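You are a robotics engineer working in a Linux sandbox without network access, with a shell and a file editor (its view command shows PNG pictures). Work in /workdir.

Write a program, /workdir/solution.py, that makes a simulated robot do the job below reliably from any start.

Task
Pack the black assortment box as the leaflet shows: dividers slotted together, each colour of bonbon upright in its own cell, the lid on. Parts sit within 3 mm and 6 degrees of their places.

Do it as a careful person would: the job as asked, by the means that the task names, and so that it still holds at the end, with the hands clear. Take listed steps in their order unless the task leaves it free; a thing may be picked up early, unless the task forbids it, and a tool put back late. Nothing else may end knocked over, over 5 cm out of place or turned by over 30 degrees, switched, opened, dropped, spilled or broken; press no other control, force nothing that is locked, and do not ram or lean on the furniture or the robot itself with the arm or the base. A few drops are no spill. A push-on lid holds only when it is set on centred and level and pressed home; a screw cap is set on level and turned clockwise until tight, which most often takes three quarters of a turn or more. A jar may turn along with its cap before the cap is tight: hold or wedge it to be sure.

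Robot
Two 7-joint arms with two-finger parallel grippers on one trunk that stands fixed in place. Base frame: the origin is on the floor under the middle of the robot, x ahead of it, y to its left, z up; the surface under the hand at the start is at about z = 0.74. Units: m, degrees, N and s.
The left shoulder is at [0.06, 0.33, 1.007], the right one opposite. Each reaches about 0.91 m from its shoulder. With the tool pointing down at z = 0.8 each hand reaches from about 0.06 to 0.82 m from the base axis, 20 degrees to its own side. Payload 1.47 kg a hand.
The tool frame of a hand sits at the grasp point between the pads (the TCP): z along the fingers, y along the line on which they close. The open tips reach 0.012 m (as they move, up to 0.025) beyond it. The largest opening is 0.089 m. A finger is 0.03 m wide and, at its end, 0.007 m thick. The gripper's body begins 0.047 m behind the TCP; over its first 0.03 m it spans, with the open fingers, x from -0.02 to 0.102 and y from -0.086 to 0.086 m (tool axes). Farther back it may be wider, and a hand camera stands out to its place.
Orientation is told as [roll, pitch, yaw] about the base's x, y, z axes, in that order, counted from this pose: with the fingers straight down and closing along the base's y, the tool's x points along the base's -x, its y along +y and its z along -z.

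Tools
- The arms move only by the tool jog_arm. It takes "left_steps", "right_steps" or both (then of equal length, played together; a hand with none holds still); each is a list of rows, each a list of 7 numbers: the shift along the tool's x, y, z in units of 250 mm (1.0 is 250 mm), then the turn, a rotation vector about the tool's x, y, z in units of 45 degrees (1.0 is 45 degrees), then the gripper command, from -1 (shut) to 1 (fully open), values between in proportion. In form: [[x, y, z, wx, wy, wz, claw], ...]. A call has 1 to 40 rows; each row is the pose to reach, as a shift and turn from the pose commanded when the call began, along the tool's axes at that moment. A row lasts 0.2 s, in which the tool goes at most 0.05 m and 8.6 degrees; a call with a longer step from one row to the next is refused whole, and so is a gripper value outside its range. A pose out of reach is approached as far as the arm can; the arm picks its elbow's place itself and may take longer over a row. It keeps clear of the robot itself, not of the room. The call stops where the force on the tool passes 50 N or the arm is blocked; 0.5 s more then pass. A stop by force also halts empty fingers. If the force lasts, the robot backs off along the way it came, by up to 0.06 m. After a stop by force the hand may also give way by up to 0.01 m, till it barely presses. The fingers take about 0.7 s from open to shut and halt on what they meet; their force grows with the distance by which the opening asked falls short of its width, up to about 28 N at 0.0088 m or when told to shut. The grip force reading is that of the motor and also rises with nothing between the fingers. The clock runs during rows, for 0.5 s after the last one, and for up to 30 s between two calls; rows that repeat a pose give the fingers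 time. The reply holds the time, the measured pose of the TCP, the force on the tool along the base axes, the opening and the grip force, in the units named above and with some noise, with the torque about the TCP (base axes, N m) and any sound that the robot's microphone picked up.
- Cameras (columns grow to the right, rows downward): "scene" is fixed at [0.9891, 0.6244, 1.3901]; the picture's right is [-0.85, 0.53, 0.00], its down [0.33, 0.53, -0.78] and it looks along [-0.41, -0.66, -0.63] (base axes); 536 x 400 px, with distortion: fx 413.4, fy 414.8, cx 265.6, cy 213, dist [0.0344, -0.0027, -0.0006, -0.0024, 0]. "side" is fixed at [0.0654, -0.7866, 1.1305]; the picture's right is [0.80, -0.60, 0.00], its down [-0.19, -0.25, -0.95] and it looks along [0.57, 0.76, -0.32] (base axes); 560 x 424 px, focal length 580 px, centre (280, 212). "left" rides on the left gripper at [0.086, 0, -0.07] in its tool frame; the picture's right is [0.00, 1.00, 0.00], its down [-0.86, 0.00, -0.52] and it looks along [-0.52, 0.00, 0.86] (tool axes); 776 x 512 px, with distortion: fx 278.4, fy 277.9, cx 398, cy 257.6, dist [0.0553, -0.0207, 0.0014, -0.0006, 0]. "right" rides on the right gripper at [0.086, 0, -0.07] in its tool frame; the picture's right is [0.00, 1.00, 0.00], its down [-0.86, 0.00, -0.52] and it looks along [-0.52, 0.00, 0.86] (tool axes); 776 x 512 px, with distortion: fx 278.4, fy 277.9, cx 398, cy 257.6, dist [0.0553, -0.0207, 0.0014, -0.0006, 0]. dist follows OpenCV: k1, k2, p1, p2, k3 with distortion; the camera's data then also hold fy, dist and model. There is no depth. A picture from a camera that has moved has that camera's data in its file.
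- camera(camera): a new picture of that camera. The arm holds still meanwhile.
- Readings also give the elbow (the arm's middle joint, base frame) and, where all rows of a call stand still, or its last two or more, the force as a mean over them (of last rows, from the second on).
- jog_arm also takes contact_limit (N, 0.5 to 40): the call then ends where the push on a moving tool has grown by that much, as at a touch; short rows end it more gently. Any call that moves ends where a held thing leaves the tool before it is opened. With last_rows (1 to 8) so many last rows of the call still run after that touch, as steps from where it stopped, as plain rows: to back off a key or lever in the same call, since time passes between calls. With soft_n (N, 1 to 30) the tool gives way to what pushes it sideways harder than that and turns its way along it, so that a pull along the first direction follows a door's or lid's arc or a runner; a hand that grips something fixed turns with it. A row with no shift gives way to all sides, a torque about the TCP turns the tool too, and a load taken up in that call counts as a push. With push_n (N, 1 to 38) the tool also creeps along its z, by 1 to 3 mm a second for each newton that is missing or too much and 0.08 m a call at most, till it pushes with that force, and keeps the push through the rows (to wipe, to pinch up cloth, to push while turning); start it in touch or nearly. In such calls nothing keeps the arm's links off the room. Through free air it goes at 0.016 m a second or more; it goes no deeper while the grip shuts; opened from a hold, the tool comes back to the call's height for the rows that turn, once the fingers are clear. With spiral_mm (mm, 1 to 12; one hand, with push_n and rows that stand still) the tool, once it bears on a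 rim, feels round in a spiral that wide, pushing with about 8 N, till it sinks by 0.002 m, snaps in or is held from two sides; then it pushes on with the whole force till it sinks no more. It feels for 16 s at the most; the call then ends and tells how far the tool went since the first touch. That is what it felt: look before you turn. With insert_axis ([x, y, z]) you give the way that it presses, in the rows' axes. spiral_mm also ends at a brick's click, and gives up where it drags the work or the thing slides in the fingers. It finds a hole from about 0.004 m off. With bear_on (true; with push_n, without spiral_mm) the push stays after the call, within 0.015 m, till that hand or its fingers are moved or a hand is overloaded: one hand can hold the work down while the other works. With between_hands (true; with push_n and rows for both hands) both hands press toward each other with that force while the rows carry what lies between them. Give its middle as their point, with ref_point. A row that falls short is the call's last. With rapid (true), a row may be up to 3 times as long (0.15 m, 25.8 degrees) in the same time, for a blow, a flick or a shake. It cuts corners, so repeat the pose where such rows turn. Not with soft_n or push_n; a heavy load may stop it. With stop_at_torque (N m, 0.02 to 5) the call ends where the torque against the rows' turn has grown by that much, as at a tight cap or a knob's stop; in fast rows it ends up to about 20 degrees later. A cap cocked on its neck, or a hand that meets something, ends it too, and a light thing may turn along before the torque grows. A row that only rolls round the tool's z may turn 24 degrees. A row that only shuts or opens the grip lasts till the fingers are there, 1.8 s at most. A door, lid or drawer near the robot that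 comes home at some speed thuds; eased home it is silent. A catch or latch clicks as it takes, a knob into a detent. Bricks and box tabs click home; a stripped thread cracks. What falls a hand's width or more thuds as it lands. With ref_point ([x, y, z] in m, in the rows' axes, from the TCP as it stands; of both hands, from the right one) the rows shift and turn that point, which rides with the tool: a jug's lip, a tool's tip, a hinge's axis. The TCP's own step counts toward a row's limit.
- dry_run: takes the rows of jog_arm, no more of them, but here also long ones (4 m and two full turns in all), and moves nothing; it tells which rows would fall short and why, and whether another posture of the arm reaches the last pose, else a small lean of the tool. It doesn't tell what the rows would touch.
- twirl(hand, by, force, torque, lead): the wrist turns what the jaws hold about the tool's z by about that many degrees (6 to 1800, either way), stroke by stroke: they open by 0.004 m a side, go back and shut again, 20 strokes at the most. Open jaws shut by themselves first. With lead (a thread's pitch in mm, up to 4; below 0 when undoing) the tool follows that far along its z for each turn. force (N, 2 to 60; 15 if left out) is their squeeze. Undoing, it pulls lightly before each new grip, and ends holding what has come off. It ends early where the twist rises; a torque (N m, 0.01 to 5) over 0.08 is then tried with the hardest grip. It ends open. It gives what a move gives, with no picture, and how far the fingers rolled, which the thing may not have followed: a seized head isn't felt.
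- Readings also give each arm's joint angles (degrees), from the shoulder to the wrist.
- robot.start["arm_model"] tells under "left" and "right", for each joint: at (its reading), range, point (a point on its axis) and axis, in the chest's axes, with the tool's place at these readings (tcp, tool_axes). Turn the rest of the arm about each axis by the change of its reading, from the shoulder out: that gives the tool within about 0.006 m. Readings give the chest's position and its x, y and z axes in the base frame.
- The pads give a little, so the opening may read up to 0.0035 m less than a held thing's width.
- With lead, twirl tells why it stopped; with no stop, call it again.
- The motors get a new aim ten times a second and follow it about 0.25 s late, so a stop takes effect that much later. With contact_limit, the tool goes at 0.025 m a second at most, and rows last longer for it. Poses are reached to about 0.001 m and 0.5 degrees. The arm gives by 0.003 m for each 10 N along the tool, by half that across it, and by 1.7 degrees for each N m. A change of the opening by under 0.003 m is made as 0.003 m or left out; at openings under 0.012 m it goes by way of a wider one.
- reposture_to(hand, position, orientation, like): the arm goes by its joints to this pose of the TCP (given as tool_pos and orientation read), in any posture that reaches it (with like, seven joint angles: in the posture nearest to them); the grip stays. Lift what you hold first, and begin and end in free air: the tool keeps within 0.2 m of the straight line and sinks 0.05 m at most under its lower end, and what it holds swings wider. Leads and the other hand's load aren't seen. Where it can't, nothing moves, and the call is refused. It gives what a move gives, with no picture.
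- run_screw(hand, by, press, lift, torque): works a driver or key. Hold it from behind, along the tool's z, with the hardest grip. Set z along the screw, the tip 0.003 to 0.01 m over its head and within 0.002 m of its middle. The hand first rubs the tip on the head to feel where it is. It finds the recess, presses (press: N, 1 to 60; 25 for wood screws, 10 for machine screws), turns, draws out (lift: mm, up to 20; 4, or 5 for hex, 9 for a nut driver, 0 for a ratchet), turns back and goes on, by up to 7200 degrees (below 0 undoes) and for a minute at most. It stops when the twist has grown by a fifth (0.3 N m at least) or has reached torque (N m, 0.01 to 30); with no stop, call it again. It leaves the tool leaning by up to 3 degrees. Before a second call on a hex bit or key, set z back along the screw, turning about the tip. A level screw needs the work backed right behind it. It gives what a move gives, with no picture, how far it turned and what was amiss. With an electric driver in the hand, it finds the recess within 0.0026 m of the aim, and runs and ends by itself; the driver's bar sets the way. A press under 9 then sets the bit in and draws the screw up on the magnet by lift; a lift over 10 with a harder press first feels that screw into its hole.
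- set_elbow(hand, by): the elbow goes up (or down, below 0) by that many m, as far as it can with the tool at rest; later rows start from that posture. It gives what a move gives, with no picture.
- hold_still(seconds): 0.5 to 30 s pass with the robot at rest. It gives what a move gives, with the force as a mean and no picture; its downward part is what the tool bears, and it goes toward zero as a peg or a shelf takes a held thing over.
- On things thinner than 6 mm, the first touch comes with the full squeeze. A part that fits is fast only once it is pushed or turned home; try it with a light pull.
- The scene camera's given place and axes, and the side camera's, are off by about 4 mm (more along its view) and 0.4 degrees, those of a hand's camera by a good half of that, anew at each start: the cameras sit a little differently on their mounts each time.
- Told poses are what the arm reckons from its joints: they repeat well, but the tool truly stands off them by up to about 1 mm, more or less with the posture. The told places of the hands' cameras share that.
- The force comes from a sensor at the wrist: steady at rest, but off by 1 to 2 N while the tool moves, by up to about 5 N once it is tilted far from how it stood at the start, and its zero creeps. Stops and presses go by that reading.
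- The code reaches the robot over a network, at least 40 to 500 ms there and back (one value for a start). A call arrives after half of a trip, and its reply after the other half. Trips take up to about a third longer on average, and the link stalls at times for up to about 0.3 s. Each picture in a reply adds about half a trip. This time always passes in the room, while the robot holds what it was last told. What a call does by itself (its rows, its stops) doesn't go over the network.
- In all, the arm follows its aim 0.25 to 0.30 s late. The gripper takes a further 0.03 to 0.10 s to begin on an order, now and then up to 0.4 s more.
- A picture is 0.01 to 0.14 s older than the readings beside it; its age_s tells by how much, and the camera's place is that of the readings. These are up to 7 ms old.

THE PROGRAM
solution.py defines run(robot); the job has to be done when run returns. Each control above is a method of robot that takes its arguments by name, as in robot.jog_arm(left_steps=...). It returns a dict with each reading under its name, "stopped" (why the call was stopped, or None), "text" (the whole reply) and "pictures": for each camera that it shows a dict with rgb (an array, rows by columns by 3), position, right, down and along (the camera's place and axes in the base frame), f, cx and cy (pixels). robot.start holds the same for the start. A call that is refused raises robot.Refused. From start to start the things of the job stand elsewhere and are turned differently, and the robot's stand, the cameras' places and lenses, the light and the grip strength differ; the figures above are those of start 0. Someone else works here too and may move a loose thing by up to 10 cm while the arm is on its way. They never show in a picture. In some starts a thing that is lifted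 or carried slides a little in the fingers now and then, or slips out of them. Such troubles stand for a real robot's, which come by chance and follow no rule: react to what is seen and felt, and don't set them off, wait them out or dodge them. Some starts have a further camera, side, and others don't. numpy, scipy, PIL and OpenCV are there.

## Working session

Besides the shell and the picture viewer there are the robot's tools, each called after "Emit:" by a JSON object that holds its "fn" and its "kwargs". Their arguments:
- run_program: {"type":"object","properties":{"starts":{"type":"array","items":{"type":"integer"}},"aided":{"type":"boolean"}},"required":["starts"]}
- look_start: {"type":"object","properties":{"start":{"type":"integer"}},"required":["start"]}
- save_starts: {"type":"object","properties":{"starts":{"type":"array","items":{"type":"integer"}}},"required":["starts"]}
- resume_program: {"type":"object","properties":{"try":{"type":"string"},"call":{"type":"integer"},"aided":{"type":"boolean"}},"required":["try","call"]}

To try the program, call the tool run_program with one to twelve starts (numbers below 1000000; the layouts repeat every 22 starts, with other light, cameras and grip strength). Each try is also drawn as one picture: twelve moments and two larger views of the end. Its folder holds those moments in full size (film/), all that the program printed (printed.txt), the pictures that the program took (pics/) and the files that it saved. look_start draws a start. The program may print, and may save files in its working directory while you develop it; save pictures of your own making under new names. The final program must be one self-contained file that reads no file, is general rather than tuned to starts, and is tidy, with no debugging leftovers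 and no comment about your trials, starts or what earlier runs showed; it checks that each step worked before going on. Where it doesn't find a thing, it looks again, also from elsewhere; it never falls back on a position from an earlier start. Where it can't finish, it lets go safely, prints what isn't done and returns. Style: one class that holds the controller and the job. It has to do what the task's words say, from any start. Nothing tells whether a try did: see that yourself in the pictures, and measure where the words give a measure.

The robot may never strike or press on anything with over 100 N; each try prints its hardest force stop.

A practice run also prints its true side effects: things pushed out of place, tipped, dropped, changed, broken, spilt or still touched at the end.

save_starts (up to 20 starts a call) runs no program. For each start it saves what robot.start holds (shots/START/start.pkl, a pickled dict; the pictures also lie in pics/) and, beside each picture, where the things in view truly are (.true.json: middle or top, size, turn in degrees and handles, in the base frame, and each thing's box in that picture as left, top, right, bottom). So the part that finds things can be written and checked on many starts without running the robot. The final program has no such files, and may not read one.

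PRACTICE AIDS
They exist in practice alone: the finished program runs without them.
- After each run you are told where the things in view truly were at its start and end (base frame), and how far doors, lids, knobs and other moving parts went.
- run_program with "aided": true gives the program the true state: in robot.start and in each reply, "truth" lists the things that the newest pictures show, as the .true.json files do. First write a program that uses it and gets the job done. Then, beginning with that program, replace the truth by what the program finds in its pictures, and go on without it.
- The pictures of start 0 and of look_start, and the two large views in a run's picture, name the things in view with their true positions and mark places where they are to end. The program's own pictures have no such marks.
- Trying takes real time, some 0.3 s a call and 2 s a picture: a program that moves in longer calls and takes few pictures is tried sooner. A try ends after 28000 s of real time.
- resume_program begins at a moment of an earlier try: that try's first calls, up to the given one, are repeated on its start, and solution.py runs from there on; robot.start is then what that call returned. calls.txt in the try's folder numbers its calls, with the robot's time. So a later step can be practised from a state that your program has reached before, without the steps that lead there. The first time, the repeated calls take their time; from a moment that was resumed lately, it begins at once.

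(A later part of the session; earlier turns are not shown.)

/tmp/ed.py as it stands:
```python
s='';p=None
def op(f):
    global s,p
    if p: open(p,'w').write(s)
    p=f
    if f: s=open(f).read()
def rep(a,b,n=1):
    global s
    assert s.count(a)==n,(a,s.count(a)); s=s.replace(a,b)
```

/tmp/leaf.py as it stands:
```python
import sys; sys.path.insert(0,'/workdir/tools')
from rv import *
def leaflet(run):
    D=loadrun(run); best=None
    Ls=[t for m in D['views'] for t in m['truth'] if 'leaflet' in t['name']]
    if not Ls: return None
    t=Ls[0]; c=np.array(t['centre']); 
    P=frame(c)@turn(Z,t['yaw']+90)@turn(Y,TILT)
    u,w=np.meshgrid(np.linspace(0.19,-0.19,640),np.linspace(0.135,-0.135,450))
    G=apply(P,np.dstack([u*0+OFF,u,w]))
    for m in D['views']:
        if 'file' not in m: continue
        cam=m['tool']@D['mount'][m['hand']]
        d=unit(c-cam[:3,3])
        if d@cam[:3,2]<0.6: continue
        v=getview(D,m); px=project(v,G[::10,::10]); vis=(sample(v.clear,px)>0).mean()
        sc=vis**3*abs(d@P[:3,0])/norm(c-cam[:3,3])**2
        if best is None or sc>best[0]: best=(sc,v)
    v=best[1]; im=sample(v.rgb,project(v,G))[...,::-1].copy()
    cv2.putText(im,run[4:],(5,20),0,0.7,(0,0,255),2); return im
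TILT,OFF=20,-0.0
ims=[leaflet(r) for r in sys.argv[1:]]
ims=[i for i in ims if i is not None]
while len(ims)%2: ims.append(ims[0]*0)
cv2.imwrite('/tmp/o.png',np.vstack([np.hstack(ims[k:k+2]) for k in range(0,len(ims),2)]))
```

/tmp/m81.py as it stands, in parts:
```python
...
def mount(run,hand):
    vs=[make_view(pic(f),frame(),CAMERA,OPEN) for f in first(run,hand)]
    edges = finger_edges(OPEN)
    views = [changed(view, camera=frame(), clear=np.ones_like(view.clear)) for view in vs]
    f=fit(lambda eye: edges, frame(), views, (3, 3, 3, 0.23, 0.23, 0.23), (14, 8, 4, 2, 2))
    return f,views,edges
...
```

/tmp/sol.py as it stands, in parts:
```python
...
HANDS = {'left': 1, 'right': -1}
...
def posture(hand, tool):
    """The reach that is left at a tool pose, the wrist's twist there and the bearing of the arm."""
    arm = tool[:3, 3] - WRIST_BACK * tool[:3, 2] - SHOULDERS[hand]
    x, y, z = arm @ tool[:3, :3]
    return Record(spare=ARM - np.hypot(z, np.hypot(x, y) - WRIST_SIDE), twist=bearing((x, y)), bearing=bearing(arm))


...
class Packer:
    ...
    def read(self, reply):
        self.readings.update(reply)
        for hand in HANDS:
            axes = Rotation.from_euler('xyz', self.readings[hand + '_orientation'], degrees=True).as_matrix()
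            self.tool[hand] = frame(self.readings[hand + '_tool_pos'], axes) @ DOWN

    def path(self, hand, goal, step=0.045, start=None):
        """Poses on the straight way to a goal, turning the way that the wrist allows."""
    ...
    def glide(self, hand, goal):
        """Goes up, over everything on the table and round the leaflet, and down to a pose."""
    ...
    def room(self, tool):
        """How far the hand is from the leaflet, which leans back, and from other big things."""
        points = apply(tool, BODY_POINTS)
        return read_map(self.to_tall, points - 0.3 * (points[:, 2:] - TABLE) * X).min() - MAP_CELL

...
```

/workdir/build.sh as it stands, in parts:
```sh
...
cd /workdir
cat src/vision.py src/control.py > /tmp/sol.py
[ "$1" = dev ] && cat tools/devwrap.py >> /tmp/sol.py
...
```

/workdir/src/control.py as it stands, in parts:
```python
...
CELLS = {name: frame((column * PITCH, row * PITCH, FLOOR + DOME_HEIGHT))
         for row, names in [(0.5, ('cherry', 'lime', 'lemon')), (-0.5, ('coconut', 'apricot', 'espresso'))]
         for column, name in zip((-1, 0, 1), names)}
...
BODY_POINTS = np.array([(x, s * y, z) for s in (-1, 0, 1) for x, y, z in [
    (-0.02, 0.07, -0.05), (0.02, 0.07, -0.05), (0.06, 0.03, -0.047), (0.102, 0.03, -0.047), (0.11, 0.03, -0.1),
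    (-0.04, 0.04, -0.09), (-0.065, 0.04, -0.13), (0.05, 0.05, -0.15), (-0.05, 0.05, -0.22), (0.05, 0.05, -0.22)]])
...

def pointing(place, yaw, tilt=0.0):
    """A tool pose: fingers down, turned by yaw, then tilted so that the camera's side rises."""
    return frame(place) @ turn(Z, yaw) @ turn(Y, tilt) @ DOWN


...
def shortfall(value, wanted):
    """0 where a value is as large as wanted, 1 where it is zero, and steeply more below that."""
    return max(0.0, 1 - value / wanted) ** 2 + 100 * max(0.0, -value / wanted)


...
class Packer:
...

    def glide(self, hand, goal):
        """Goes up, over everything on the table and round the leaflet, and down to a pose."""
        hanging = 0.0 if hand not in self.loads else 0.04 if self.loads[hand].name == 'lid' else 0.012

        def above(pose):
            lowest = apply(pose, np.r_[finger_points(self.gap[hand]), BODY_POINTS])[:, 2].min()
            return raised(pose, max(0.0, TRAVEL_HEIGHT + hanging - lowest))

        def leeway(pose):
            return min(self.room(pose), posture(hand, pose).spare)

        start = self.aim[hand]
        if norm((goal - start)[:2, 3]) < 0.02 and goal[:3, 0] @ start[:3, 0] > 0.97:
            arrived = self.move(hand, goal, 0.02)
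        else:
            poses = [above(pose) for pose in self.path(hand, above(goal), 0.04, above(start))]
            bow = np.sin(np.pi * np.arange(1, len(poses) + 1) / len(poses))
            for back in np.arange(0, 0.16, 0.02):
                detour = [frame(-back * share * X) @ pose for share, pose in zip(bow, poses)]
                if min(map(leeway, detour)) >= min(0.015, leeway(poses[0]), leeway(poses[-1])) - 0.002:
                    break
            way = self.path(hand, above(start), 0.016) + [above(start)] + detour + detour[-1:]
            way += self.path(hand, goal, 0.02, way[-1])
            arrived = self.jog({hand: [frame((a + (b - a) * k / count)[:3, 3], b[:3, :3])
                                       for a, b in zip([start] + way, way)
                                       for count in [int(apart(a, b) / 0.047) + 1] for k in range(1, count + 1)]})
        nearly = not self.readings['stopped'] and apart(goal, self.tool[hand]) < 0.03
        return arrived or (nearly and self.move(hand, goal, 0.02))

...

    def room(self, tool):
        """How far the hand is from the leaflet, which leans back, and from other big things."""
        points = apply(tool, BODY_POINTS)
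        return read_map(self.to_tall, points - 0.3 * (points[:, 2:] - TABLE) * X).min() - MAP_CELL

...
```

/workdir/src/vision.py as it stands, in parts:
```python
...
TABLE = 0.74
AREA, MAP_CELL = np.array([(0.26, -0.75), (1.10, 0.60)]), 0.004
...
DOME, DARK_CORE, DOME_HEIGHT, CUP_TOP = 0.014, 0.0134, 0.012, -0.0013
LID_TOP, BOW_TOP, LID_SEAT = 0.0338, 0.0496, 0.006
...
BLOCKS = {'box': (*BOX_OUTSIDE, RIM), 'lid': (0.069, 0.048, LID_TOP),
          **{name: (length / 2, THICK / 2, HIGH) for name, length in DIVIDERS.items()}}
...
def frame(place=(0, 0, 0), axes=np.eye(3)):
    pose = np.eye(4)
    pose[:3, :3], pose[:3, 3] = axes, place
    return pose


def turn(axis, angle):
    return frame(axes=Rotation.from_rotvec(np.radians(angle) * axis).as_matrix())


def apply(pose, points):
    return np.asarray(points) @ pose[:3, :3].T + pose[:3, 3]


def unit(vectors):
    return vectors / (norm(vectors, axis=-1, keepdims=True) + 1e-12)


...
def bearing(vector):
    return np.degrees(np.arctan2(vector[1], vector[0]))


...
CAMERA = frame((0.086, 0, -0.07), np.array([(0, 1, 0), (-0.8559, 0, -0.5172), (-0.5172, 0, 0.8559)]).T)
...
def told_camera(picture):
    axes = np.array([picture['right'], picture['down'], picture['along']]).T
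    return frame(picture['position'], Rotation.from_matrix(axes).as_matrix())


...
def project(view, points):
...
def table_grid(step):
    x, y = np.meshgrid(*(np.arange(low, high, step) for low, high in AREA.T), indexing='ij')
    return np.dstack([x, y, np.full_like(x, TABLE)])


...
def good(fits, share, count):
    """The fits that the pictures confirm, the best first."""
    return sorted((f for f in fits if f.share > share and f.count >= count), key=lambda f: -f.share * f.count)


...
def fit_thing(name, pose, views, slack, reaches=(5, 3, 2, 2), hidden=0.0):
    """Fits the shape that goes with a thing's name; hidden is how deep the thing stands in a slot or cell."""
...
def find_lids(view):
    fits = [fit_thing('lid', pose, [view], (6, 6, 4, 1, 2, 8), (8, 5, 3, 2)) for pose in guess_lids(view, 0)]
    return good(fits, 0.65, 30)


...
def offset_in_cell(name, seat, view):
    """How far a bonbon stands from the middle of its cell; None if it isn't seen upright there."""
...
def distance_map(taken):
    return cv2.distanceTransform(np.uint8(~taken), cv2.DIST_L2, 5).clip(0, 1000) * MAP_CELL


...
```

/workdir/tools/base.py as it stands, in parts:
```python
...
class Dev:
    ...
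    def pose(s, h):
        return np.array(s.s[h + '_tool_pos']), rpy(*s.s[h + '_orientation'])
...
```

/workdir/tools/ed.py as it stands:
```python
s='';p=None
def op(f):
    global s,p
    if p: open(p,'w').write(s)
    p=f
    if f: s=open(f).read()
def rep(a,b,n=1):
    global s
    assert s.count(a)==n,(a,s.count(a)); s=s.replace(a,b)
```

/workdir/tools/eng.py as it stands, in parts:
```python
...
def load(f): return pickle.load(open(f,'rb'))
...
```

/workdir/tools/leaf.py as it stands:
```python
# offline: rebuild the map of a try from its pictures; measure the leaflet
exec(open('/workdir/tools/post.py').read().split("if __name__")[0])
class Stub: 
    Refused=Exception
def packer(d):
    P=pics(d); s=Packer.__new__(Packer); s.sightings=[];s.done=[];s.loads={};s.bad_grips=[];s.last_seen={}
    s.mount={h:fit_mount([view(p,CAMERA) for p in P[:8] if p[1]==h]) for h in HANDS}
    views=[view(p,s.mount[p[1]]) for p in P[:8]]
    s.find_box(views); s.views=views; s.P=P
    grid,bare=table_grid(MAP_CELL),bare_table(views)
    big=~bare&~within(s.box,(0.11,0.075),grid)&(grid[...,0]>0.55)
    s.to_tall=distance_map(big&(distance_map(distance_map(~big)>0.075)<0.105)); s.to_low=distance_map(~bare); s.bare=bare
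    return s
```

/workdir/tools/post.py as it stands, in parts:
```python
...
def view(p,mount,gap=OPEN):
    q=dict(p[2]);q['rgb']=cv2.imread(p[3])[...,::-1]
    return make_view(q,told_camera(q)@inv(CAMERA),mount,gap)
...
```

View /tmp/a.png

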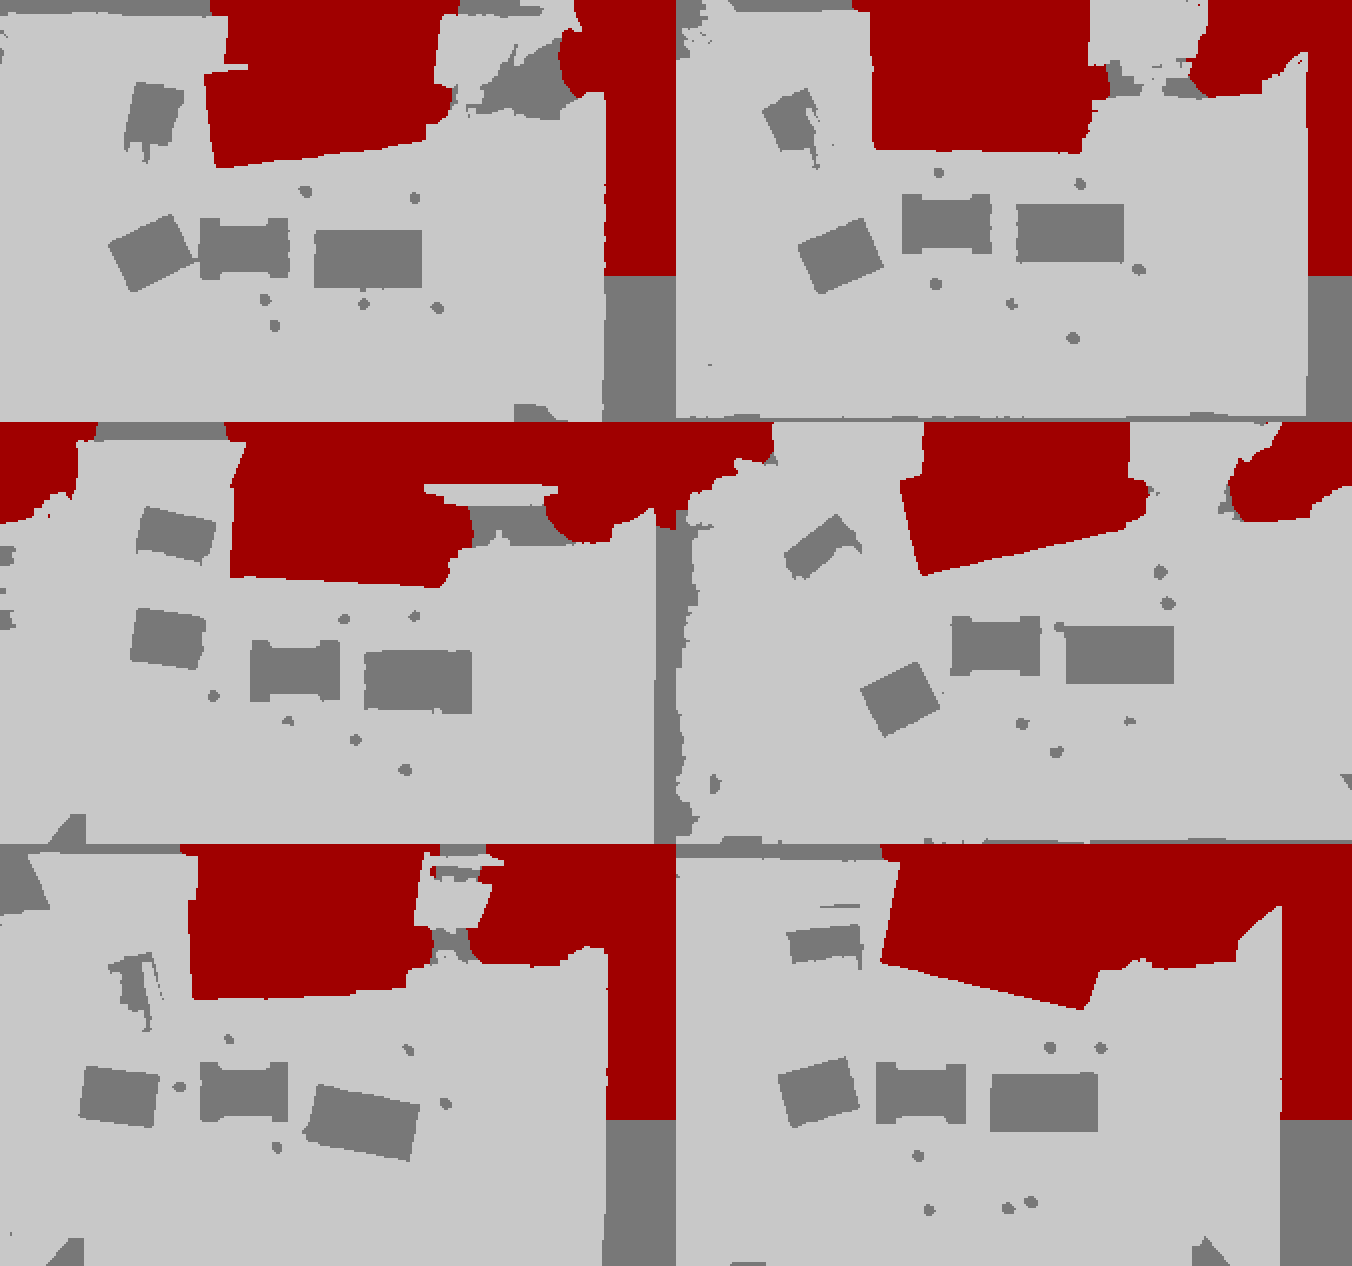

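```bash
cd /workdir && cat >> tools/leaf.py <<'E'
def fit_leaf(s):
    """pose at the middle of the board's foot, x pointing back; from the map"""
    grid=table_grid(MAP_CELL); tall=s.to_tall==0
    best=None
    pts=np.array([(x,y,0) for x in (0.006,) for y in np.linspace(-.2,.2,41)]+[(x,.204,0) for x in np.linspace(.01,.13,13)])
    out=np.array([(-0.006,y,0) for y in np.linspace(-.2,.2,41)]+[(x,.216,0) for x in np.linspace(.01,.13,13)])
    sd=distance_map(tall)-distance_map(~tall)
    from scipy.optimize import minimize
    from scipy.ndimage import map_coordinates
    edge=(pts+out)/2
    def f(p):
        q=apply(frame((p[0],p[1],TABLE))@turn(Z,p[2]*100),edge)
        return np.minimum(abs(map_coordinates(sd,((q[:,:2]-AREA[0])/MAP_CELL).T,order=1,mode='nearest')),0.03).mean()
    c=sorted(((f((x,y,a)),(x,y,a)) for x in np.arange(.7,.92,.02) for y in np.arange(-.3,.1,.02) for a in (-.12,-.06,0,.06,.12)))[:4]
    r=min((minimize(f,p,method='Nelder-Mead',options=dict(xatol=1e-4,fatol=1e-6)) for _,p in c),key=lambda r:r.fun)
    return frame((r.x[0],r.x[1],TABLE))@turn(Z,r.x[2]*100),r.fun
def leaf_dist(L,pts):
    """distance to the board (0.42 x 0.328, leaning) and roughly its ribs"""
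    q=apply(inv(L),pts); u=unit(np.array((0.19,0,0.265))); n=np.array((-u[2],0,u[0]))
    a,b,c=q@u,abs(q[:,1]),q@n
    d=np.c_[np.maximum(-a,a-0.327),b-0.21,abs(c+0.002)-0.002]
    return np.where((d>0).any(1),norm(d.clip(0),axis=1),d.max(1))
def boxpts(lo,hi,step=0.008):
    g=[np.linspace(a,b,max(2,int((b-a)/step)+1)) for a,b in zip(lo,hi)]
    return np.array(np.meshgrid(*g)).reshape(3,-1).T
CAM=boxpts((0.066,-0.022,-0.095),(0.106,0.022,-0.047))
BODY=np.r_[boxpts((-0.02,-0.07,-0.08),(0.02,0.07,-0.047),.012),boxpts((-0.04,-0.05,-0.22),(0.04,0.05,-0.08),.02),boxpts((-0.07,-0.04,-0.14),(-0.04,0.04,-0.1),.015)]
LIDP=boxpts((-0.069,-0.048,0),(0.069,0.048,0.034))
def record(s,hand,start,goal,gap,load=None):
    s.aim={hand:start};s.tool={hand:start};s.gap={hand:gap};s.loads={hand:load} if load else {}
    s.readings={hand+'_joint angles':[0]*6+[HANDS[hand]*posture(hand,start).twist],'stopped':None}
    out=[]
    def jog(paths,**o): out.extend(paths[hand]);s.aim[hand]=s.tool[hand]=paths[hand][-1];return True
    s.jog=jog; s.glide(hand,goal); return out
def tool_of(p): return told_camera(p[2])@inv(CAMERA)
E
cat > /tmp/a.py <<'E'
exec(open('/workdir/tools/leaf.py').read())
for d in ['051_start138','046_start116','051_start139','046_start117','047_start129','047_start131','046_start118','051_start143']:
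    s=packer('/workdir/runs/'+d); L,e=fit_leaf(s)
    print(d,'leaf',L[:2,3],round(bearing(L[:,0]),1),round(e*1e3,1))
    # lid pictures: the last run of pictures with the camera beyond the box
    lids=good((l for v in s.views for l in find_lids(v)),0,0)
    P=s.P
    k=[i for i,p in enumerate(P) if i>8 and p[1]=='left' and norm(tool_of(p)[:2,3]-lids[0].pose[:2,3])<0.12 and 0.775<tool_of(p)[2,3]<0.81 and tool_of(p)[0,3]>0.68 and tool_of(p)[1,3]>0.15]
    for i in k:
        a,b=tool_of(P[i]),tool_of(P[i+1]); v=view(P[i],s.mount['left'],0.042)
        ls=good([fit_thing('lid',frame((*apply(a,0.015*Z)[:2],TABLE))@turn(Z,bearing(a[:,0])+y),[v],(6,6,2,1,1,8),(8,5,3,2)) for y in (0,90)],0.3,5)
        if not ls: continue
        held=inv(a)@ls[0].pose
        way=record(s,'left',a,b,0.018,Record(name='lid',held=held))
        print('  pics',P[i][0],P[i+1][0],'rows',len(way))
        print('   room',' '.join('%3.0f'%(1e3*s.room(t)) for t in way))
        for nm,pts in (('cam ',CAM),('body',BODY),('lid ',apply(held,LIDP))):
            print('   '+nm,' '.join('%3.0f'%(1e3*leaf_dist(L,apply(t,pts)).min()) for t in way))
E
python3 /tmp/a.py
```

```text
051_start138 leaf [ 0.7902 -0.0372] 7.3 2.3
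  pics 176 180 rows 19
   room  52  52  53  54  54  54  42  24  18  26  36  64  86 102 120 140 140 136 132
   cam   70  69  68  67  66  66  48  53  62  79 105 132 160 185 210 235 235 227 220
   body  53  56  61  66  71  71  89 107 119 121 117 118 127 142 155 170 170 163 155
   lid   75  72  69  66  63  63  34   3   1   5   4  29  56  83 112 129 129 122 117
046_start116 leaf [ 0.79   -0.0383] 7.1 2.5
  pics 173 180 rows 19
   room  51  52  53  54  55  55  51  35  27  38  45  66  96 123 142 158 184 184 184
   cam   71  70  69  68  68  68  55  60  73  85 105 131 158 186 212 238 264 264 264
   body  54  58  62  67  73  73  92 114 130 141 144 144 150 160 174 192 207 207 207
   lid   75  72  69  66  63  63  39  16  11  25  33  37  57  83 110 139 165 165 165
051_start139 leaf [ 0.7998 -0.0011] -0.8 1.7
  pics 191 194 rows 24
   room  66  66  69  71  74  74  63  58  55  34  30  38  38  48  64  80  94 104 112 119 128 128 124 120
   cam  141 143 146 148 152 152 133 112  95  88  93  96 104 116 128 142 156 172 188 202 215 215 207 200
   body  80  85  91  96 101 101  98 104 116 131 142 146 144 137 134 136 141 146 152 156 160 160 152 145
   lid   70  73  77  81  85  85  77  60  37  10  14  20  19  23  33  44  56  70  84 100 117 117 110 104
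046_start117 leaf [ 0.798 -0.002] 0.0 0.6
  pics 193 197 rows 24
   room  62  63  66  68  70  70  60  58  57  30  29  37  37  48  60  56  62  82  84  86  92  92  88  84
   cam  141 143 145 147 150 150 131 110  92  84  89  92 101 112 125 139 154 169 186 199 213 213 205 197
   body  78  84  89  94  99  99  95 100 112 127 138 143 140 134 130 133 137 143 149 153 157 157 149 141
   lid   71  73  77  80  84  84  76  61  38  10  11  17  16  19  29  41  53  67  82  98 115 115 107 101
047_start129 leaf [ 0.7828 -0.0689] -3.4 2.1
  pics 190 194 rows 18
   room  54  54  55  56  57  57  48  21  24  48  73 100 128 154 180 180 176 172
   cam   88  88  90  92  95  95  82  83  97 116 136 157 179 199 220 220 212 203
   body  75  81  87  94 101 101 107 123 140 159 179 200 222 241 261 261 253 244
   lid   50  49  47  45  44  44  15  10  28  46  67  88 109 129 150 150 144 139
047_start131 leaf [ 0.8407 -0.0919] 12.8 1.8
  pics 222 225 rows 19
   room 121 122 123 125 126 126  98  80  56  51  71  65  78  94 114 136 136 132 128
   cam  116 119 121 125 128 128 111  99 102 119 136 157 178 200 221 242 242 234 226
   body 178 182 185 189 193 193 177 156 131 111 103 110 119 135 152 170 170 162 154
   lid  104 104 103 103 104 104  77  58  36  13  34  57  79  94 110 126 126 120 114
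046_start118 leaf [0.7971 0.0054] 2.3 3.4
  pics 243 247 rows 23
   room  43  44  46  48  50  50  54  48  25  24  37  41  56  74  96 120 128 143 156 168 168 164 160
   cam  105 107 109 112 115 115  93  77  73  81  87  99 114 130 148 167 186 207 228 245 245 237 229
   body  64  70  76  82  89  89  99 114 131 143 150 150 146 146 150 158 167 177 188 196 196 188 180
   lid   57  59  62  64  67  67  52  31  18  30  38  40  43  56  69  84 100 117 136 151 151 146 141
051_start143 leaf [ 0.8161 -0.0111] -13.3 1.9
  pics 184 189 rows 18
   room  58  61  66  70  73  73  72  75  92 115 139 162 186 211 234 234 230 226
   cam  125 130 134 139 145 145 140 143 154 172 191 210 230 249 268 268 260 252
   body  92  99 107 114 122 122 136 156 176 196 216 236 256 276 296 296 287 279
   lid   43  46  49  53  56  56  38  41  61  81 101 120 141 163 185 185 180 177
```

```bash
cd /workdir && cat > tools/leafshift.py <<'E'
# how far the leaflet's print moves in the scene camera from the first film frame (pixels), and what else moved
exec(open('/workdir/tools/leaf.py').read())
def shifts(d):
    s=packer(d);L,e=fit_leaf(s);j=json.load(open(d+'/pics/000_scene.json'))
    fs=sorted(glob.glob(d+'/film/*.png'));ims=[cv2.imread(f,0) for f in fs]
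    h,w=cv2.imread(d+'/pics/000_scene.png',0).shape; H,W=ims[0].shape; k=H/h
    v=Record(camera=told_camera(j),focal=k*np.array([j['f'],j.get('fy',j['f'])]),centre=np.array([W/2,H/2]),dist=np.zeros(5))
    q=project(v,apply(L,[(0.01,.19,0.015),(0.01,-.19,0.015),(0.18,-.19,0.25),(0.18,.19,0.25)]))
    m=np.zeros((H,W),np.uint8);cv2.fillConvexPoly(m,q.round().astype(np.int32),255)
    p=cv2.goodFeaturesToTrack(ims[0],300,0.03,3,mask=m);out=[]
    mm=1e3*norm(v.camera[:3,3]-apply(L,(0.1,0,0.13)))/v.focal[0]
    for f,im in zip(fs[1:],ims[1:]):
        a,st,er=cv2.calcOpticalFlowPyrLK(ims[0],im,p,None,winSize=(15,15),maxLevel=3)
        b,st2,_=cv2.calcOpticalFlowPyrLK(im,ims[0],a,None,winSize=(15,15),maxLevel=3)
        ok=(st[:,0]>0)&(norm(b-p,axis=2)[:,0]<0.3)&(er[:,0]<12)
        out.append('%4.1f'%(mm*np.percentile(norm(a-p,axis=2)[ok],70)) if ok.sum()>=15 else '   ?')
    return out,[f.split('_')[-1][:-4] for f in fs[-3:]]
if __name__=='__main__':
    from multiprocessing import Pool
    ds=[d for r in sys.argv[1:] for d in sorted(glob.glob(f'/workdir/runs/{r}_*'))]
    for d,(o,t) in zip(ds,Pool(4).map(shifts,ds)): print(os.path.basename(d),'leaflet shift mm:',' '.join(o),t)
E
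nproc; timeout 560 python3 tools/leafshift.py 046 047 051
```

```text
2
046_start111 leaflet shift mm:  0.3  0.3  0.3  0.3  0.2  0.3  0.2  0.2  0.3  0.2  0.1 ['229s', '276s', '321s']
046_start112 leaflet shift mm:  0.3  0.3  0.3  0.3  0.3  0.3  0.3  0.3  0.3  0.3  0.1 ['270s', '318s', '391s']
046_start113 leaflet shift mm:  0.3  0.3  0.3  0.3  0.3  0.4  0.3  0.3  0.3  0.3  0.1 ['328s', '407s', '480s']
046_start114 leaflet shift mm:  0.3  0.3  0.3  0.3  0.3  0.3  0.3  0.3  0.3  0.3  0.1 ['230s', '288s', '321s']
046_start115 leaflet shift mm:  0.4  0.4  0.4  0.4  0.4  0.4  0.5  0.4  0.4  0.4  0.1 ['251s', '298s', '343s']
046_start116 leaflet shift mm:  0.3  0.3  0.3  0.3  0.3  0.2  0.2  0.3  0.3    ?    ? ['241s', '302s', '351s']
046_start117 leaflet shift mm:  0.3  0.3  0.3  0.3  0.3  0.3  0.3  0.3  0.3  0.3 47.1 ['241s', '308s', '351s']
046_start118 leaflet shift mm:  0.3  0.3  0.3  0.3  0.3  0.3  0.3  0.3  0.3  0.3  3.4 ['268s', '320s', '399s']
046_start119 leaflet shift mm:  0.5  0.6  0.6  0.6  0.6  0.6  0.6  0.6  0.6  0.6  0.0 ['211s', '251s', '296s']
046_start120 leaflet shift mm:  0.4  0.4  0.4  0.4  0.4  0.4  0.4  0.3  0.4  0.4  0.1 ['256s', '324s', '376s']
046_start121 leaflet shift mm:  0.5  0.4  0.5  0.5  0.5  0.5  0.4  0.5  0.5  0.5  0.0 ['206s', '245s', '274s']
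046_start122 leaflet shift mm:  0.4  0.4  0.4  0.4  0.4  0.3  0.4  0.3  0.3  0.3  0.1 ['256s', '319s', '362s']
047_start123 leaflet shift mm:  0.6  0.6  0.6  0.7  0.6  0.7  0.6  0.6  0.7  0.7  0.2 ['276s', '327s', '403s']
047_start124 leaflet shift mm:  0.3  0.3  0.3  0.3  0.3  0.3  0.3  0.3  0.3  0.3  0.1 ['203s', '244s', '274s']
047_start125 leaflet shift mm:  0.3  0.3  0.3  0.3  0.3  0.3  0.3  0.3  0.3  0.3  0.1 ['362s', '453s', '541s']
047_start126 leaflet shift mm:  0.3  0.3  0.3  0.3  0.3  0.3  0.3  0.3  0.3  0.3  0.1 ['240s', '299s', '333s']
047_start127 leaflet shift mm:  0.3  0.4  0.3  0.3  0.4  0.3  0.4  0.3  0.4  0.4  0.1 ['281s', '332s', '402s']
047_start128 leaflet shift mm:  0.3  0.3  0.3  0.3  0.3  0.3  0.3  0.3  0.3  0.3  0.0 ['236s', '299s', '347s']
047_start129 leaflet shift mm:    ?    ?    ?  0.7  0.3  0.5    ?    ?    ?  0.3    ? ['231s', '277s', '323s']
047_start130 leaflet shift mm:  0.4  0.3  0.3  0.3  0.4  0.3  0.4  0.3  0.4  0.3  0.1 ['233s', '289s', '334s']
047_start131 leaflet shift mm:  0.3  0.3  0.3  0.3  0.3  0.3  0.3  0.3  0.3  0.3  3.4 ['262s', '327s', '382s']
047_start132 leaflet shift mm:  0.4  0.4  0.3  0.3  0.3  0.3  0.3  0.4  0.3  0.4  0.1 ['234s', '278s', '322s']
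047_start133 leaflet shift mm:  0.3  0.3  0.3  0.3  0.3  0.3  0.3  0.3  0.3  0.3  0.1 ['282s', '353s', '409s']
047_start134 leaflet shift mm:  0.3  0.3  0.3  0.3  0.3  0.3  0.3  0.3  0.3  0.4  0.1 ['262s', '330s', '386s']
051_start135 leaflet shift mm:  0.4  0.4  0.4  0.4  0.4  0.4  0.4  0.4  0.4  0.4  0.1 ['256s', '325s', '375s']
051_start136 leaflet shift mm:  0.7  0.8  0.8  0.7  0.7  0.7  0.8  0.7  0.7  0.7  0.1 ['241s', '302s', '348s']
051_start137 leaflet shift mm:  0.3  0.3  0.3  0.3  0.2  0.3  0.3  0.3  0.3  0.2  0.0 ['259s', '330s', '381s']
051_start138 leaflet shift mm:  0.6  0.6  0.6  0.6  0.6  0.6  0.6  0.6  0.6  0.6    ? ['220s', '258s', '293s']
051_start139 leaflet shift mm:  0.3  0.3  0.3  0.3  0.3  0.3  0.3  0.3  0.3  0.3 31.4 ['256s', '319s', '354s']
051_start140 leaflet shift mm:  0.3  0.3  0.4  0.3  0.3  0.4  0.3  0.4  0.3  0.3  2.0 ['263s', '326s', '362s']
051_start141 leaflet shift mm:    ?    ?    ?    ?    ?    ?    ?    ?    ?  0.3  0.1 ['311s', '368s', '444s']
051_start142 leaflet shift mm:  0.3  0.3  0.3  0.4  0.4  0.4  0.3  0.3  0.3  0.4  0.1 ['252s', '296s', '339s']
051_start143 leaflet shift mm:  0.4  0.5  0.5  0.5  0.4  0.5  0.3  0.4  0.5  0.5  0.1 ['231s', '280s', '312s']
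051_start144 leaflet shift mm:  0.3  0.3  0.3  0.3  0.3  0.3  0.3  0.3  0.3  0.3  0.1 ['230s', '287s', '322s']
051_start145 leaflet shift mm:  0.4  0.4  0.4  0.4  0.4  0.4  0.3  0.4  0.4  0.4  0.0 ['208s', '247s', '279s']
051_start146 leaflet shift mm:  0.4  0.3  0.3  0.3  0.3  0.3  0.3  0.3  0.3  0.3  0.1 ['244s', '305s', '338s']
```

```bash
cd /workdir && python3 - <<'E'
exec(open('tools/ed.py').read())
op('src/control.py')
rep('''        def leeway(pose):
            return min(self.room(pose), posture(hand, pose).spare)

''','')
rep('''            poses = [above(pose) for pose in self.path(hand, above(goal), 0.04, above(start))]
            bow = np.sin(np.pi * np.arange(1, len(poses) + 1) / len(poses))
            for back in np.arange(0, 0.16, 0.02):
                detour = [frame(-back * share * X) @ pose for share, pose in zip(bow, poses)]
                if min(map(leeway, detour)) >= min(0.015, leeway(poses[0]), leeway(poses[-1])) - 0.002:
                    break
            way = self.path(hand, above(start), 0.016) + [above(start)] + detour + detour[-1:]
            way += self.path(hand, goal, 0.02, way[-1])
''','''            way = self.path(hand, above(start), 0.016)
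            way += [above(pose) for pose in self.skirt(hand, above(start), above(goal))]
            way += self.path(hand, goal, 0.02, way[-1])
''')
rep('''    def glide(self, hand, goal):
''','''    def skirt(self, hand, start, goal):
        """A way that stays within reach and keeps the hand and its load clear of the leaflet.

        The arm strays most from its way while it turns, so where room is short the hand first
        draws straight back, or last comes straight forward.
        """
        def legs(a, b):
            return [[start] * (a is not start) + self.path(hand, a, 0.03, start),
                    [a] * (a is not start) + self.path(hand, b, 0.04, a),
                    [b] * (b is not goal) + self.path(hand, goal, 0.03, b) + [goal] * (b is not goal)]

        def cost(way):
            rooms = [min(self.room(pose, points) for pose in leg) for leg in way]
            spare = min(posture(hand, pose).spare for leg in way for pose in leg)
            return (2 * shortfall(min(rooms), 0.05) + shortfall(rooms[1], 0.07) + shortfall(spare, 0.015)
                    + 0.005 * sum(map(len, way)))

        points = np.r_[BODY_POINTS, load_points(self.loads[hand])] if hand in self.loads else BODY_POINTS
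        shifts = [frame((-back, aside, 0)) for back in (0.07, 0.14) for aside in (-0.05, 0, 0.05)]
        ends = [pair for shift in shifts for pair in product((shift @ start, start), (shift @ goal, goal))]
        return sum(min((legs(a, b) for a, b in ends), key=cost), [])

    def glide(self, hand, goal):
''')
rep('''    def room(self, tool):
        """How far the hand is from the leaflet, which leans back, and from other big things."""
        points = apply(tool, BODY_POINTS)
''','''    def room(self, tool, outline=BODY_POINTS):
        """How far the hand's outline is from the leaflet, which leans back, and from other big things."""
        points = apply(tool, outline)
''')
rep('''def pointing(place, yaw, tilt=0.0):
''','''def load_points(load):
    """Points round a held thing, in the tool frame."""
    across = np.linspace(-1, 1, 5)
    return apply(load.held, np.array(list(product(across, across, (0, 1)))) * BLOCKS.get(load.name, DOME))


def pointing(place, yaw, tilt=0.0):
''')
op(None)
E
grep -n "def glide" -A26 src/control.py; time python3 /tmp/a.py
```

```text
240:    def glide(self, hand, goal):
241-        """Goes up, over everything on the table and round the leaflet, and down to a pose."""
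242-        hanging = 0.0 if hand not in self.loads else 0.04 if self.loads[hand].name == 'lid' else 0.012
243-
244-        def above(pose):
245-            lowest = apply(pose, np.r_[finger_points(self.gap[hand]), BODY_POINTS])[:, 2].min()
246-            return raised(pose, max(0.0, TRAVEL_HEIGHT + hanging - lowest))
247-
248-        start = self.aim[hand]
249-        if norm((goal - start)[:2, 3]) < 0.02 and goal[:3, 0] @ start[:3, 0] > 0.97:
250-            arrived = self.move(hand, goal, 0.02)
251-        else:
252-            way = self.path(hand, above(start), 0.016)
253-            way += [above(pose) for pose in self.skirt(hand, above(start), above(goal))]
254-            way += self.path(hand, goal, 0.02, way[-1])
255-            arrived = self.jog({hand: [frame((a + (b - a) * k / count)[:3, 3], b[:3, :3])
256-                                       for a, b in zip([start] + way, way)
257-                                       for count in [int(apart(a, b) / 0.047) + 1] for k in range(1, count + 1)]})
258-        nearly = not self.readings['stopped'] and apart(goal, self.tool[hand]) < 0.03
259-        return arrived or (nearly and self.move(hand, goal, 0.02))
260-
261-    def travel(self, hand, goal):
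262-        """Glides to a pose; where the arm falls short, it tries once more from an easy posture."""
263-        if self.glide(hand, goal):
264-            return True
265-        if self.readings['stopped']:
266-            return False
051_start138 leaf [ 0.7902 -0.0372] 7.3 2.3
  pics 176 180 rows 27
   room  52  52  53  54  54  54  74 101 125 125 106  94 100 106 113 136 164 183 198 212 212 189 165 140 140 136 132
   cam   70  69  68  67  66  66  87 110 134 134 125 128 138 145 162 184 211 236 261 286 286 269 252 235 235 227 220
   body  53  56  61  66  71  71  97 123 149 149 163 180 195 199 195 192 195 203 217 228 228 207 188 170 170 163 155
   lid   75  72  69  66  63  63  74  87 104 104  82  69  74  83  81  88 108 135 167 192 192 170 149 129 129 122 117
046_start116 leaf [ 0.79   -0.0383] 7.1 2.5
  pics 173 180 rows 25
   room  51  52  53  54  55  55  74  94 108 126 142 142 133 126 128 126 123 134 149 165 169 175 184 184 184
   cam   71  70  69  68  68  68  83 103 125 148 171 171 165 164 165 165 170 182 197 215 231 247 264 264 264
   body  54  58  62  67  73  73  98 123 148 174 199 199 207 217 223 221 211 202 196 194 196 202 207 207 207
   lid   75  72  69  66  63  63  67  73  86 100 117 117 104  99 103 104  99  94 100 113 130 149 165 165 165
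051_start139 leaf [ 0.7998 -0.0011] -0.8 1.7
  pics 191 194 rows 30
   room  66  66  69  71  74  74  84 101 120 142 165 165 159 140 124 123 122 115 114 116 120 128 132 132 128 127 128 128 124 120
   cam  141 143 146 148 152 152 162 175 190 205 220 220 200 184 173 168 167 164 165 169 174 179 187 194 203 209 215 215 207 200
   body  80  85  91  96 101 101 117 136 155 175 196 196 196 200 207 214 216 212 200 188 179 174 171 169 167 164 160 160 152 145
   lid   70  73  77  81  85  85  97 109 121 133 145 145 121 100  88  86  89  85  76  76  78  82  86  92  99 108 117 117 110 104
046_start117 leaf [ 0.798 -0.002] 0.0 0.6
  pics 193 197 rows 32
   room  62  63  66  68  70  70  95 121 149 149 142 145 128 114 113 116 118 125 136 139 143 154 167 164 170 170 143 116  92  92  88  84
   cam  141 143 145 147 150 150 173 197 221 221 203 183 167 158 156 161 162 169 182 196 210 226 243 256 270 270 251 232 213 213 205 197
   body  78  84  89  94  99  99 124 149 174 174 171 173 179 190 202 211 212 206 198 194 195 199 206 210 214 214 195 176 157 157 149 141
   lid   71  73  77  80  84  84 109 133 157 157 145 123  99  82  78  85  88  84  86  98 110 124 140 157 176 176 155 134 115 115 107 101
047_start129 leaf [ 0.7828 -0.0689] -3.4 2.1
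  pics 190 194 rows 23
   room  54  54  55  56  57  57  78  94 111 127 153 153 134 123 128 134 142 156 168 180 180 176 172
   cam   88  88  90  92  95  95 113 133 155 177 200 200 186 178 179 185 193 203 211 220 220 212 203
   body  75  81  87  94 101 101 125 149 174 198 223 223 216 217 221 228 236 246 253 261 261 253 244
   lid   50  49  47  45  44  44  52  63  80 101 123 123 107 104 109 115 124 134 142 150 150 144 139
047_start131 leaf [ 0.8407 -0.0919] 12.8 1.8
  pics 222 225 rows 23
   room 121 122 123 125 126 126 123 133 142 150 162 162 137 131 132 123 116 121 125 136 136 132 128
   cam  116 119 121 125 128 128 137 146 158 172 188 188 179 179 188 196 208 219 231 242 242 234 226
   body 178 182 185 189 193 193 202 211 220 229 238 238 208 183 165 156 154 156 163 170 170 162 154
   lid  104 104 103 103 104 104 102 105 113 122 131 131 102  81  81  94 108 117 121 126 126 120 114
046_start118 leaf [0.7971 0.0054] 2.3 3.4
  pics 243 247 rows 27
   room  43  44  46  48  50  50  78 106 134 134 131 106  89  83  87  86  92 104 123 140 144 154 160 168 168 164 160
   cam  105 107 109 112 115 115 138 161 185 185 161 142 131 128 130 132 142 154 168 182 198 215 232 245 245 237 229
   body  64  70  76  82  89  89 113 138 164 164 164 170 179 190 194 191 182 174 172 174 179 185 192 196 196 188 180
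   lid   57  59  62  64  67  67  89 112 134 134 110  89  77  77  82  81  75  79  89 100 112 125 140 151 151 146 141
051_start143 leaf [ 0.8161 -0.0111] -13.3 1.9
  pics 184 189 rows 21
   room  58  61  66  70  73  73  98 127 153 153 142 142 149 166 185 201 217 234 234 230 226
   cam  125 130 134 139 145 145 167 190 213 213 203 199 203 214 228 241 255 268 268 260 252
   body  92  99 107 114 122 122 146 170 194 194 198 209 223 238 252 267 281 296 296 287 279
   lid   43  46  49  53  56  56  75  93 114 114  98  97 109 123 138 153 169 185 185 180 177
real	0m14.680s
user	0m14.366s
sys	0m0.557s
```

```bash
cd /workdir && python3 - <<'E'
exec(open('tools/ed.py').read())
op('src/control.py')
rep('''        def legs(a, b):
            return [[start] * (a is not start) + self.path(hand, a, 0.03, start),
                    [a] * (a is not start) + self.path(hand, b, 0.04, a),
                    [b] * (b is not goal) + self.path(hand, goal, 0.03, b) + [goal] * (b is not goal)]

        def cost(way):
            rooms = [min(self.room(pose, points) for pose in leg) for leg in way]
            spare = min(posture(hand, pose).spare for leg in way for pose in leg)
            return (2 * shortfall(min(rooms), 0.05) + shortfall(rooms[1], 0.07) + shortfall(spare, 0.015)
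                    + 0.005 * sum(map(len, way)))

        points = np.r_[BODY_POINTS, load_points(self.loads[hand])] if hand in self.loads else BODY_POINTS
        shifts = [frame((-back, aside, 0)) for back in (0.07, 0.14) for aside in (-0.05, 0, 0.05)]
        ends = [pair for shift in shifts for pair in product((shift @ start, start), (shift @ goal, goal))]
        return sum(min((legs(a, b) for a, b in ends), key=cost), [])
''','''        def straight(a, b):
            return [] if a is b else [a] + self.path(hand, b, 0.03, a)

        def way_by(a, b):
            across = [a] + self.path(hand, b, 0.04, a)
            poses = straight(start, a) + across + straight(b, goal)
            least, turning = (min(self.room(pose, outline) for pose in part) for part in (poses, across))
            cost = (2 * shortfall(least, 0.05) + shortfall(turning, 0.07) + 0.005 * len(poses)
                    + shortfall(min(posture(hand, pose).spare for pose in poses), 0.015))
            return Record(poses=poses + [goal], cost=cost)

        outline = np.r_[BODY_POINTS, load_points(self.loads[hand])] if hand in self.loads else BODY_POINTS
        shifts = [frame((-back, aside, 0)) for back in (0.07, 0.14) for aside in (-0.05, 0, 0.05)]
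        ways = [way_by(a, b) for shift in shifts for a, b in product((start, shift @ start), (goal, shift @ goal))]
        return min(ways, key=lambda way: way.cost).poses
''')
op(None)
E
python3 /tmp/a.py | grep -v "cam\|body\|room"
cat > /tmp/b.py <<'E'
exec(open('/workdir/tools/leaf.py').read())
def one(d):
    s=packer(d);P=s.P;p=P[-1]
    v=view(p,s.mount[p[1]],0.03)
    k=[q for q in P if q[1]=='left' and abs(q[2]['position'][2]-0.92)<0.003 and norm(np.array(q[2]['position'][:2])-s.box[:2,3])<0.008][-1]
    v0=view(k,s.mount['left'],0.03);b0=fit_thing('box',s.box,[v0],(2.5,2.5,.8,0,0,.8),(7,4,2,2)).pose
    f=fit_thing('box',b0,[v],(2.5,2.5,.8,0,0,.8),(7,4,2,2))
    lid=fit_thing('lid',b0@frame(LID_SEAT*Z),[v],(2,2,3,1,2,2))
    out=''
    for n,c in CELLS.items():
        o,o0=offset_in_cell(n,b0@c,v),offset_in_cell(n,b0@c,v0)
        out+=' '+n[:3]+('   None    ' if o is None or o0 is None else '[%4.1f %4.1f]'%tuple((o-o0)[:2]*1e3))
    return os.path.basename(d)[-3:]+p[1][0]+out+' box %.2f/%d [%.1f %.1f] lid[%.1f %.1f]'%(f.share,f.count,*((f.pose-b0)[:2,3]*1e3),*((lid.pose-b0)[:2,3]*1e3))
from multiprocessing import Pool
print('\n'.join(Pool(2).map(one,[d for r in ('047','051') for d in sorted(glob.glob(f'/workdir/runs/{r}_*')) if '125' not in d])))
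E
python3 /tmp/b.py
```

```text
051_start138 leaf [ 0.7902 -0.0372] 7.3 2.3
  pics 176 180 rows 27
   lid   75  72  69  66  63  63  74  87 104 104  82  69  74  83  81  88 108 135 167 192 192 170 149 129 129 122 117
046_start116 leaf [ 0.79   -0.0383] 7.1 2.5
  pics 173 180 rows 25
   lid   75  72  69  66  63  63  67  73  86 100 117 117 104  99 103 104  99  94 100 113 130 149 165 165 165
051_start139 leaf [ 0.7998 -0.0011] -0.8 1.7
  pics 191 194 rows 30
   lid   70  73  77  81  85  85  97 109 121 133 145 145 121 100  88  86  89  85  76  76  78  82  86  92  99 108 117 117 110 104
046_start117 leaf [ 0.798 -0.002] 0.0 0.6
  pics 193 197 rows 32
   lid   71  73  77  80  84  84 109 133 157 157 145 123  99  82  78  85  88  84  86  98 110 124 140 157 176 176 155 134 115 115 107 101
047_start129 leaf [ 0.7828 -0.0689] -3.4 2.1
  pics 190 194 rows 23
   lid   50  49  47  45  44  44  52  63  80 101 123 123 107 104 109 115 124 134 142 150 150 144 139
047_start131 leaf [ 0.8407 -0.0919] 12.8 1.8
  pics 222 225 rows 23
   lid  104 104 103 103 104 104 102 105 113 122 131 131 102  81  81  94 108 117 121 126 126 120 114
046_start118 leaf [0.7971 0.0054] 2.3 3.4
  pics 243 247 rows 27
   lid   57  59  62  64  67  67  89 112 134 134 110  89  77  77  82  81  75  79  89 100 112 125 140 151 151 146 141
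051_start143 leaf [ 0.8161 -0.0111] -13.3 1.9
  pics 184 189 rows 21
   lid   43  46  49  53  56  56  75  93 114 114  98  97 109 123 138 153 169 185 185 180 177
123l che   None     lim   None     lem   None     coc[ 0.2  0.1] apr   None     esp   None     box 0.55/82 [0.0 -1.9] lid[0.7 0.4]
124l che   None     lim   None     lem   None     coc[ 1.7 -1.8] apr   None     esp   None     box 0.50/74 [1.8 -2.5] lid[2.1 0.0]
126l che   None     lim   None     lem   None     coc[ 0.1 -0.8] apr   None     esp   None     box 0.41/61 [-0.4 -1.1] lid[-0.0 -1.5]
127l che   None     lim   None     lem   None     coc[ 0.2 -4.4] apr   None     esp   None     box 0.53/78 [0.2 0.2] lid[0.8 0.8]
128l che   None     lim   None     lem   None     coc[ 0.7 -1.0] apr   None     esp   None     box 0.53/79 [0.6 -1.5] lid[0.7 -2.1]
129l che   None     lim   None     lem   None     coc[ 0.1 -0.1] apr   None     esp   None     box 0.43/64 [-0.1 -1.4] lid[0.5 0.1]
130l che   None     lim   None     lem   None     coc[ 0.2 -0.0] apr   None     esp   None     box 0.64/95 [0.0 -0.4] lid[0.1 -0.9]
131l che   None     lim   None     lem   None     coc[ 1.5 -0.5] apr   None     esp   None     box 0.52/77 [1.4 -1.1] lid[1.8 -2.6]
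132l che   None     lim   None     lem   None     coc[-0.5  0.0] apr   None     esp   None     box 0.60/89 [-0.7 -0.3] lid[-0.3 -1.0]
133l che   None     lim   None     lem   None     coc[ 0.1 -0.1] apr   None     esp   None     box 0.61/90 [0.1 -0.3] lid[0.7 -1.1]
134l che   None     lim   None     lem   None     coc[-0.5  0.6] apr   None     esp   None     box 0.52/77 [-0.6 0.4] lid[-0.1 -0.2]
135l che   None     lim   None     lem   None     coc[-0.0  0.3] apr   None     esp   None     box 0.53/79 [0.0 -0.5] lid[0.5 -1.1]
136l che   None     lim   None     lem   None     coc[ 2.2 -1.5] apr   None     esp   None     box 0.46/68 [2.3 -1.4] lid[2.8 -0.0]
137l che   None     lim   None     lem   None     coc[ 2.0 -1.4] apr   None     esp   None     box 0.61/91 [2.0 -1.7] lid[2.3 -0.0]
138l che   None     lim   None     lem   None     coc[ 1.1 -4.4] apr   None     esp   None     box 0.43/64 [-0.2 0.0] lid[0.1 0.0]
139l che   None     lim   None     lem   None     coc[ 0.4  1.5] apr   None     esp   None     box 0.50/74 [0.5 1.0] lid[1.0 2.9]
140l che   None     lim   None     lem   None     coc[ 1.8 -0.3] apr   None     esp   None     box 0.45/67 [1.7 -0.5] lid[1.9 0.3]
141l che   None     lim   None     lem   None     coc[ 2.3 -1.6] apr   None     esp   None     box 0.44/65 [2.2 -0.0] lid[2.7 -1.0]
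142l che   None     lim   None     lem   None     coc[ 0.5 -0.4] apr   None     esp   None     box 0.57/84 [0.5 -0.4] lid[0.3 -1.0]
143l che   None     lim   None     lem   None     coc[-0.3  0.3] apr   None     esp   None     box 0.60/89 [-0.4 0.3] lid[-0.3 -0.3]
144l che   None     lim   None     lem   None     coc[ 0.6 -0.5] apr   None     esp   None     box 0.59/88 [0.4 -0.7] lid[0.4 -1.3]
145l che   None     lim   None     lem   None     coc[-0.3  1.0] apr   None     esp   None     box 0.59/87 [-0.3 -0.3] lid[0.3 1.6]
146l che   None     lim   None     lem   None     coc[ 1.5 -0.6] apr   None     esp   None     box 0.43/64 [0.8 -1.7] lid[0.9 -0.4]
```

```bash
cd /workdir && python3 - <<'E'
import cv2,glob,os,numpy as np
f=cv2.imread('runs/047_start127/film.png')[600:]
ims=[]
for d in ('047_start127','051_start138'):
    p=sorted(glob.glob(f'runs/{d}/pics/*_left.png'),key=lambda f:int(os.path.basename(f).split('_')[0]))
    ims.append(cv2.resize(cv2.imread(p[-1])[0:340,220:540],None,fx=2,fy=2,interpolation=cv2.INTER_CUBIC))
cv2.imwrite('/tmp/a.png',np.vstack([f,np.hstack(ims)]))
E
```

```text
(no output)
```

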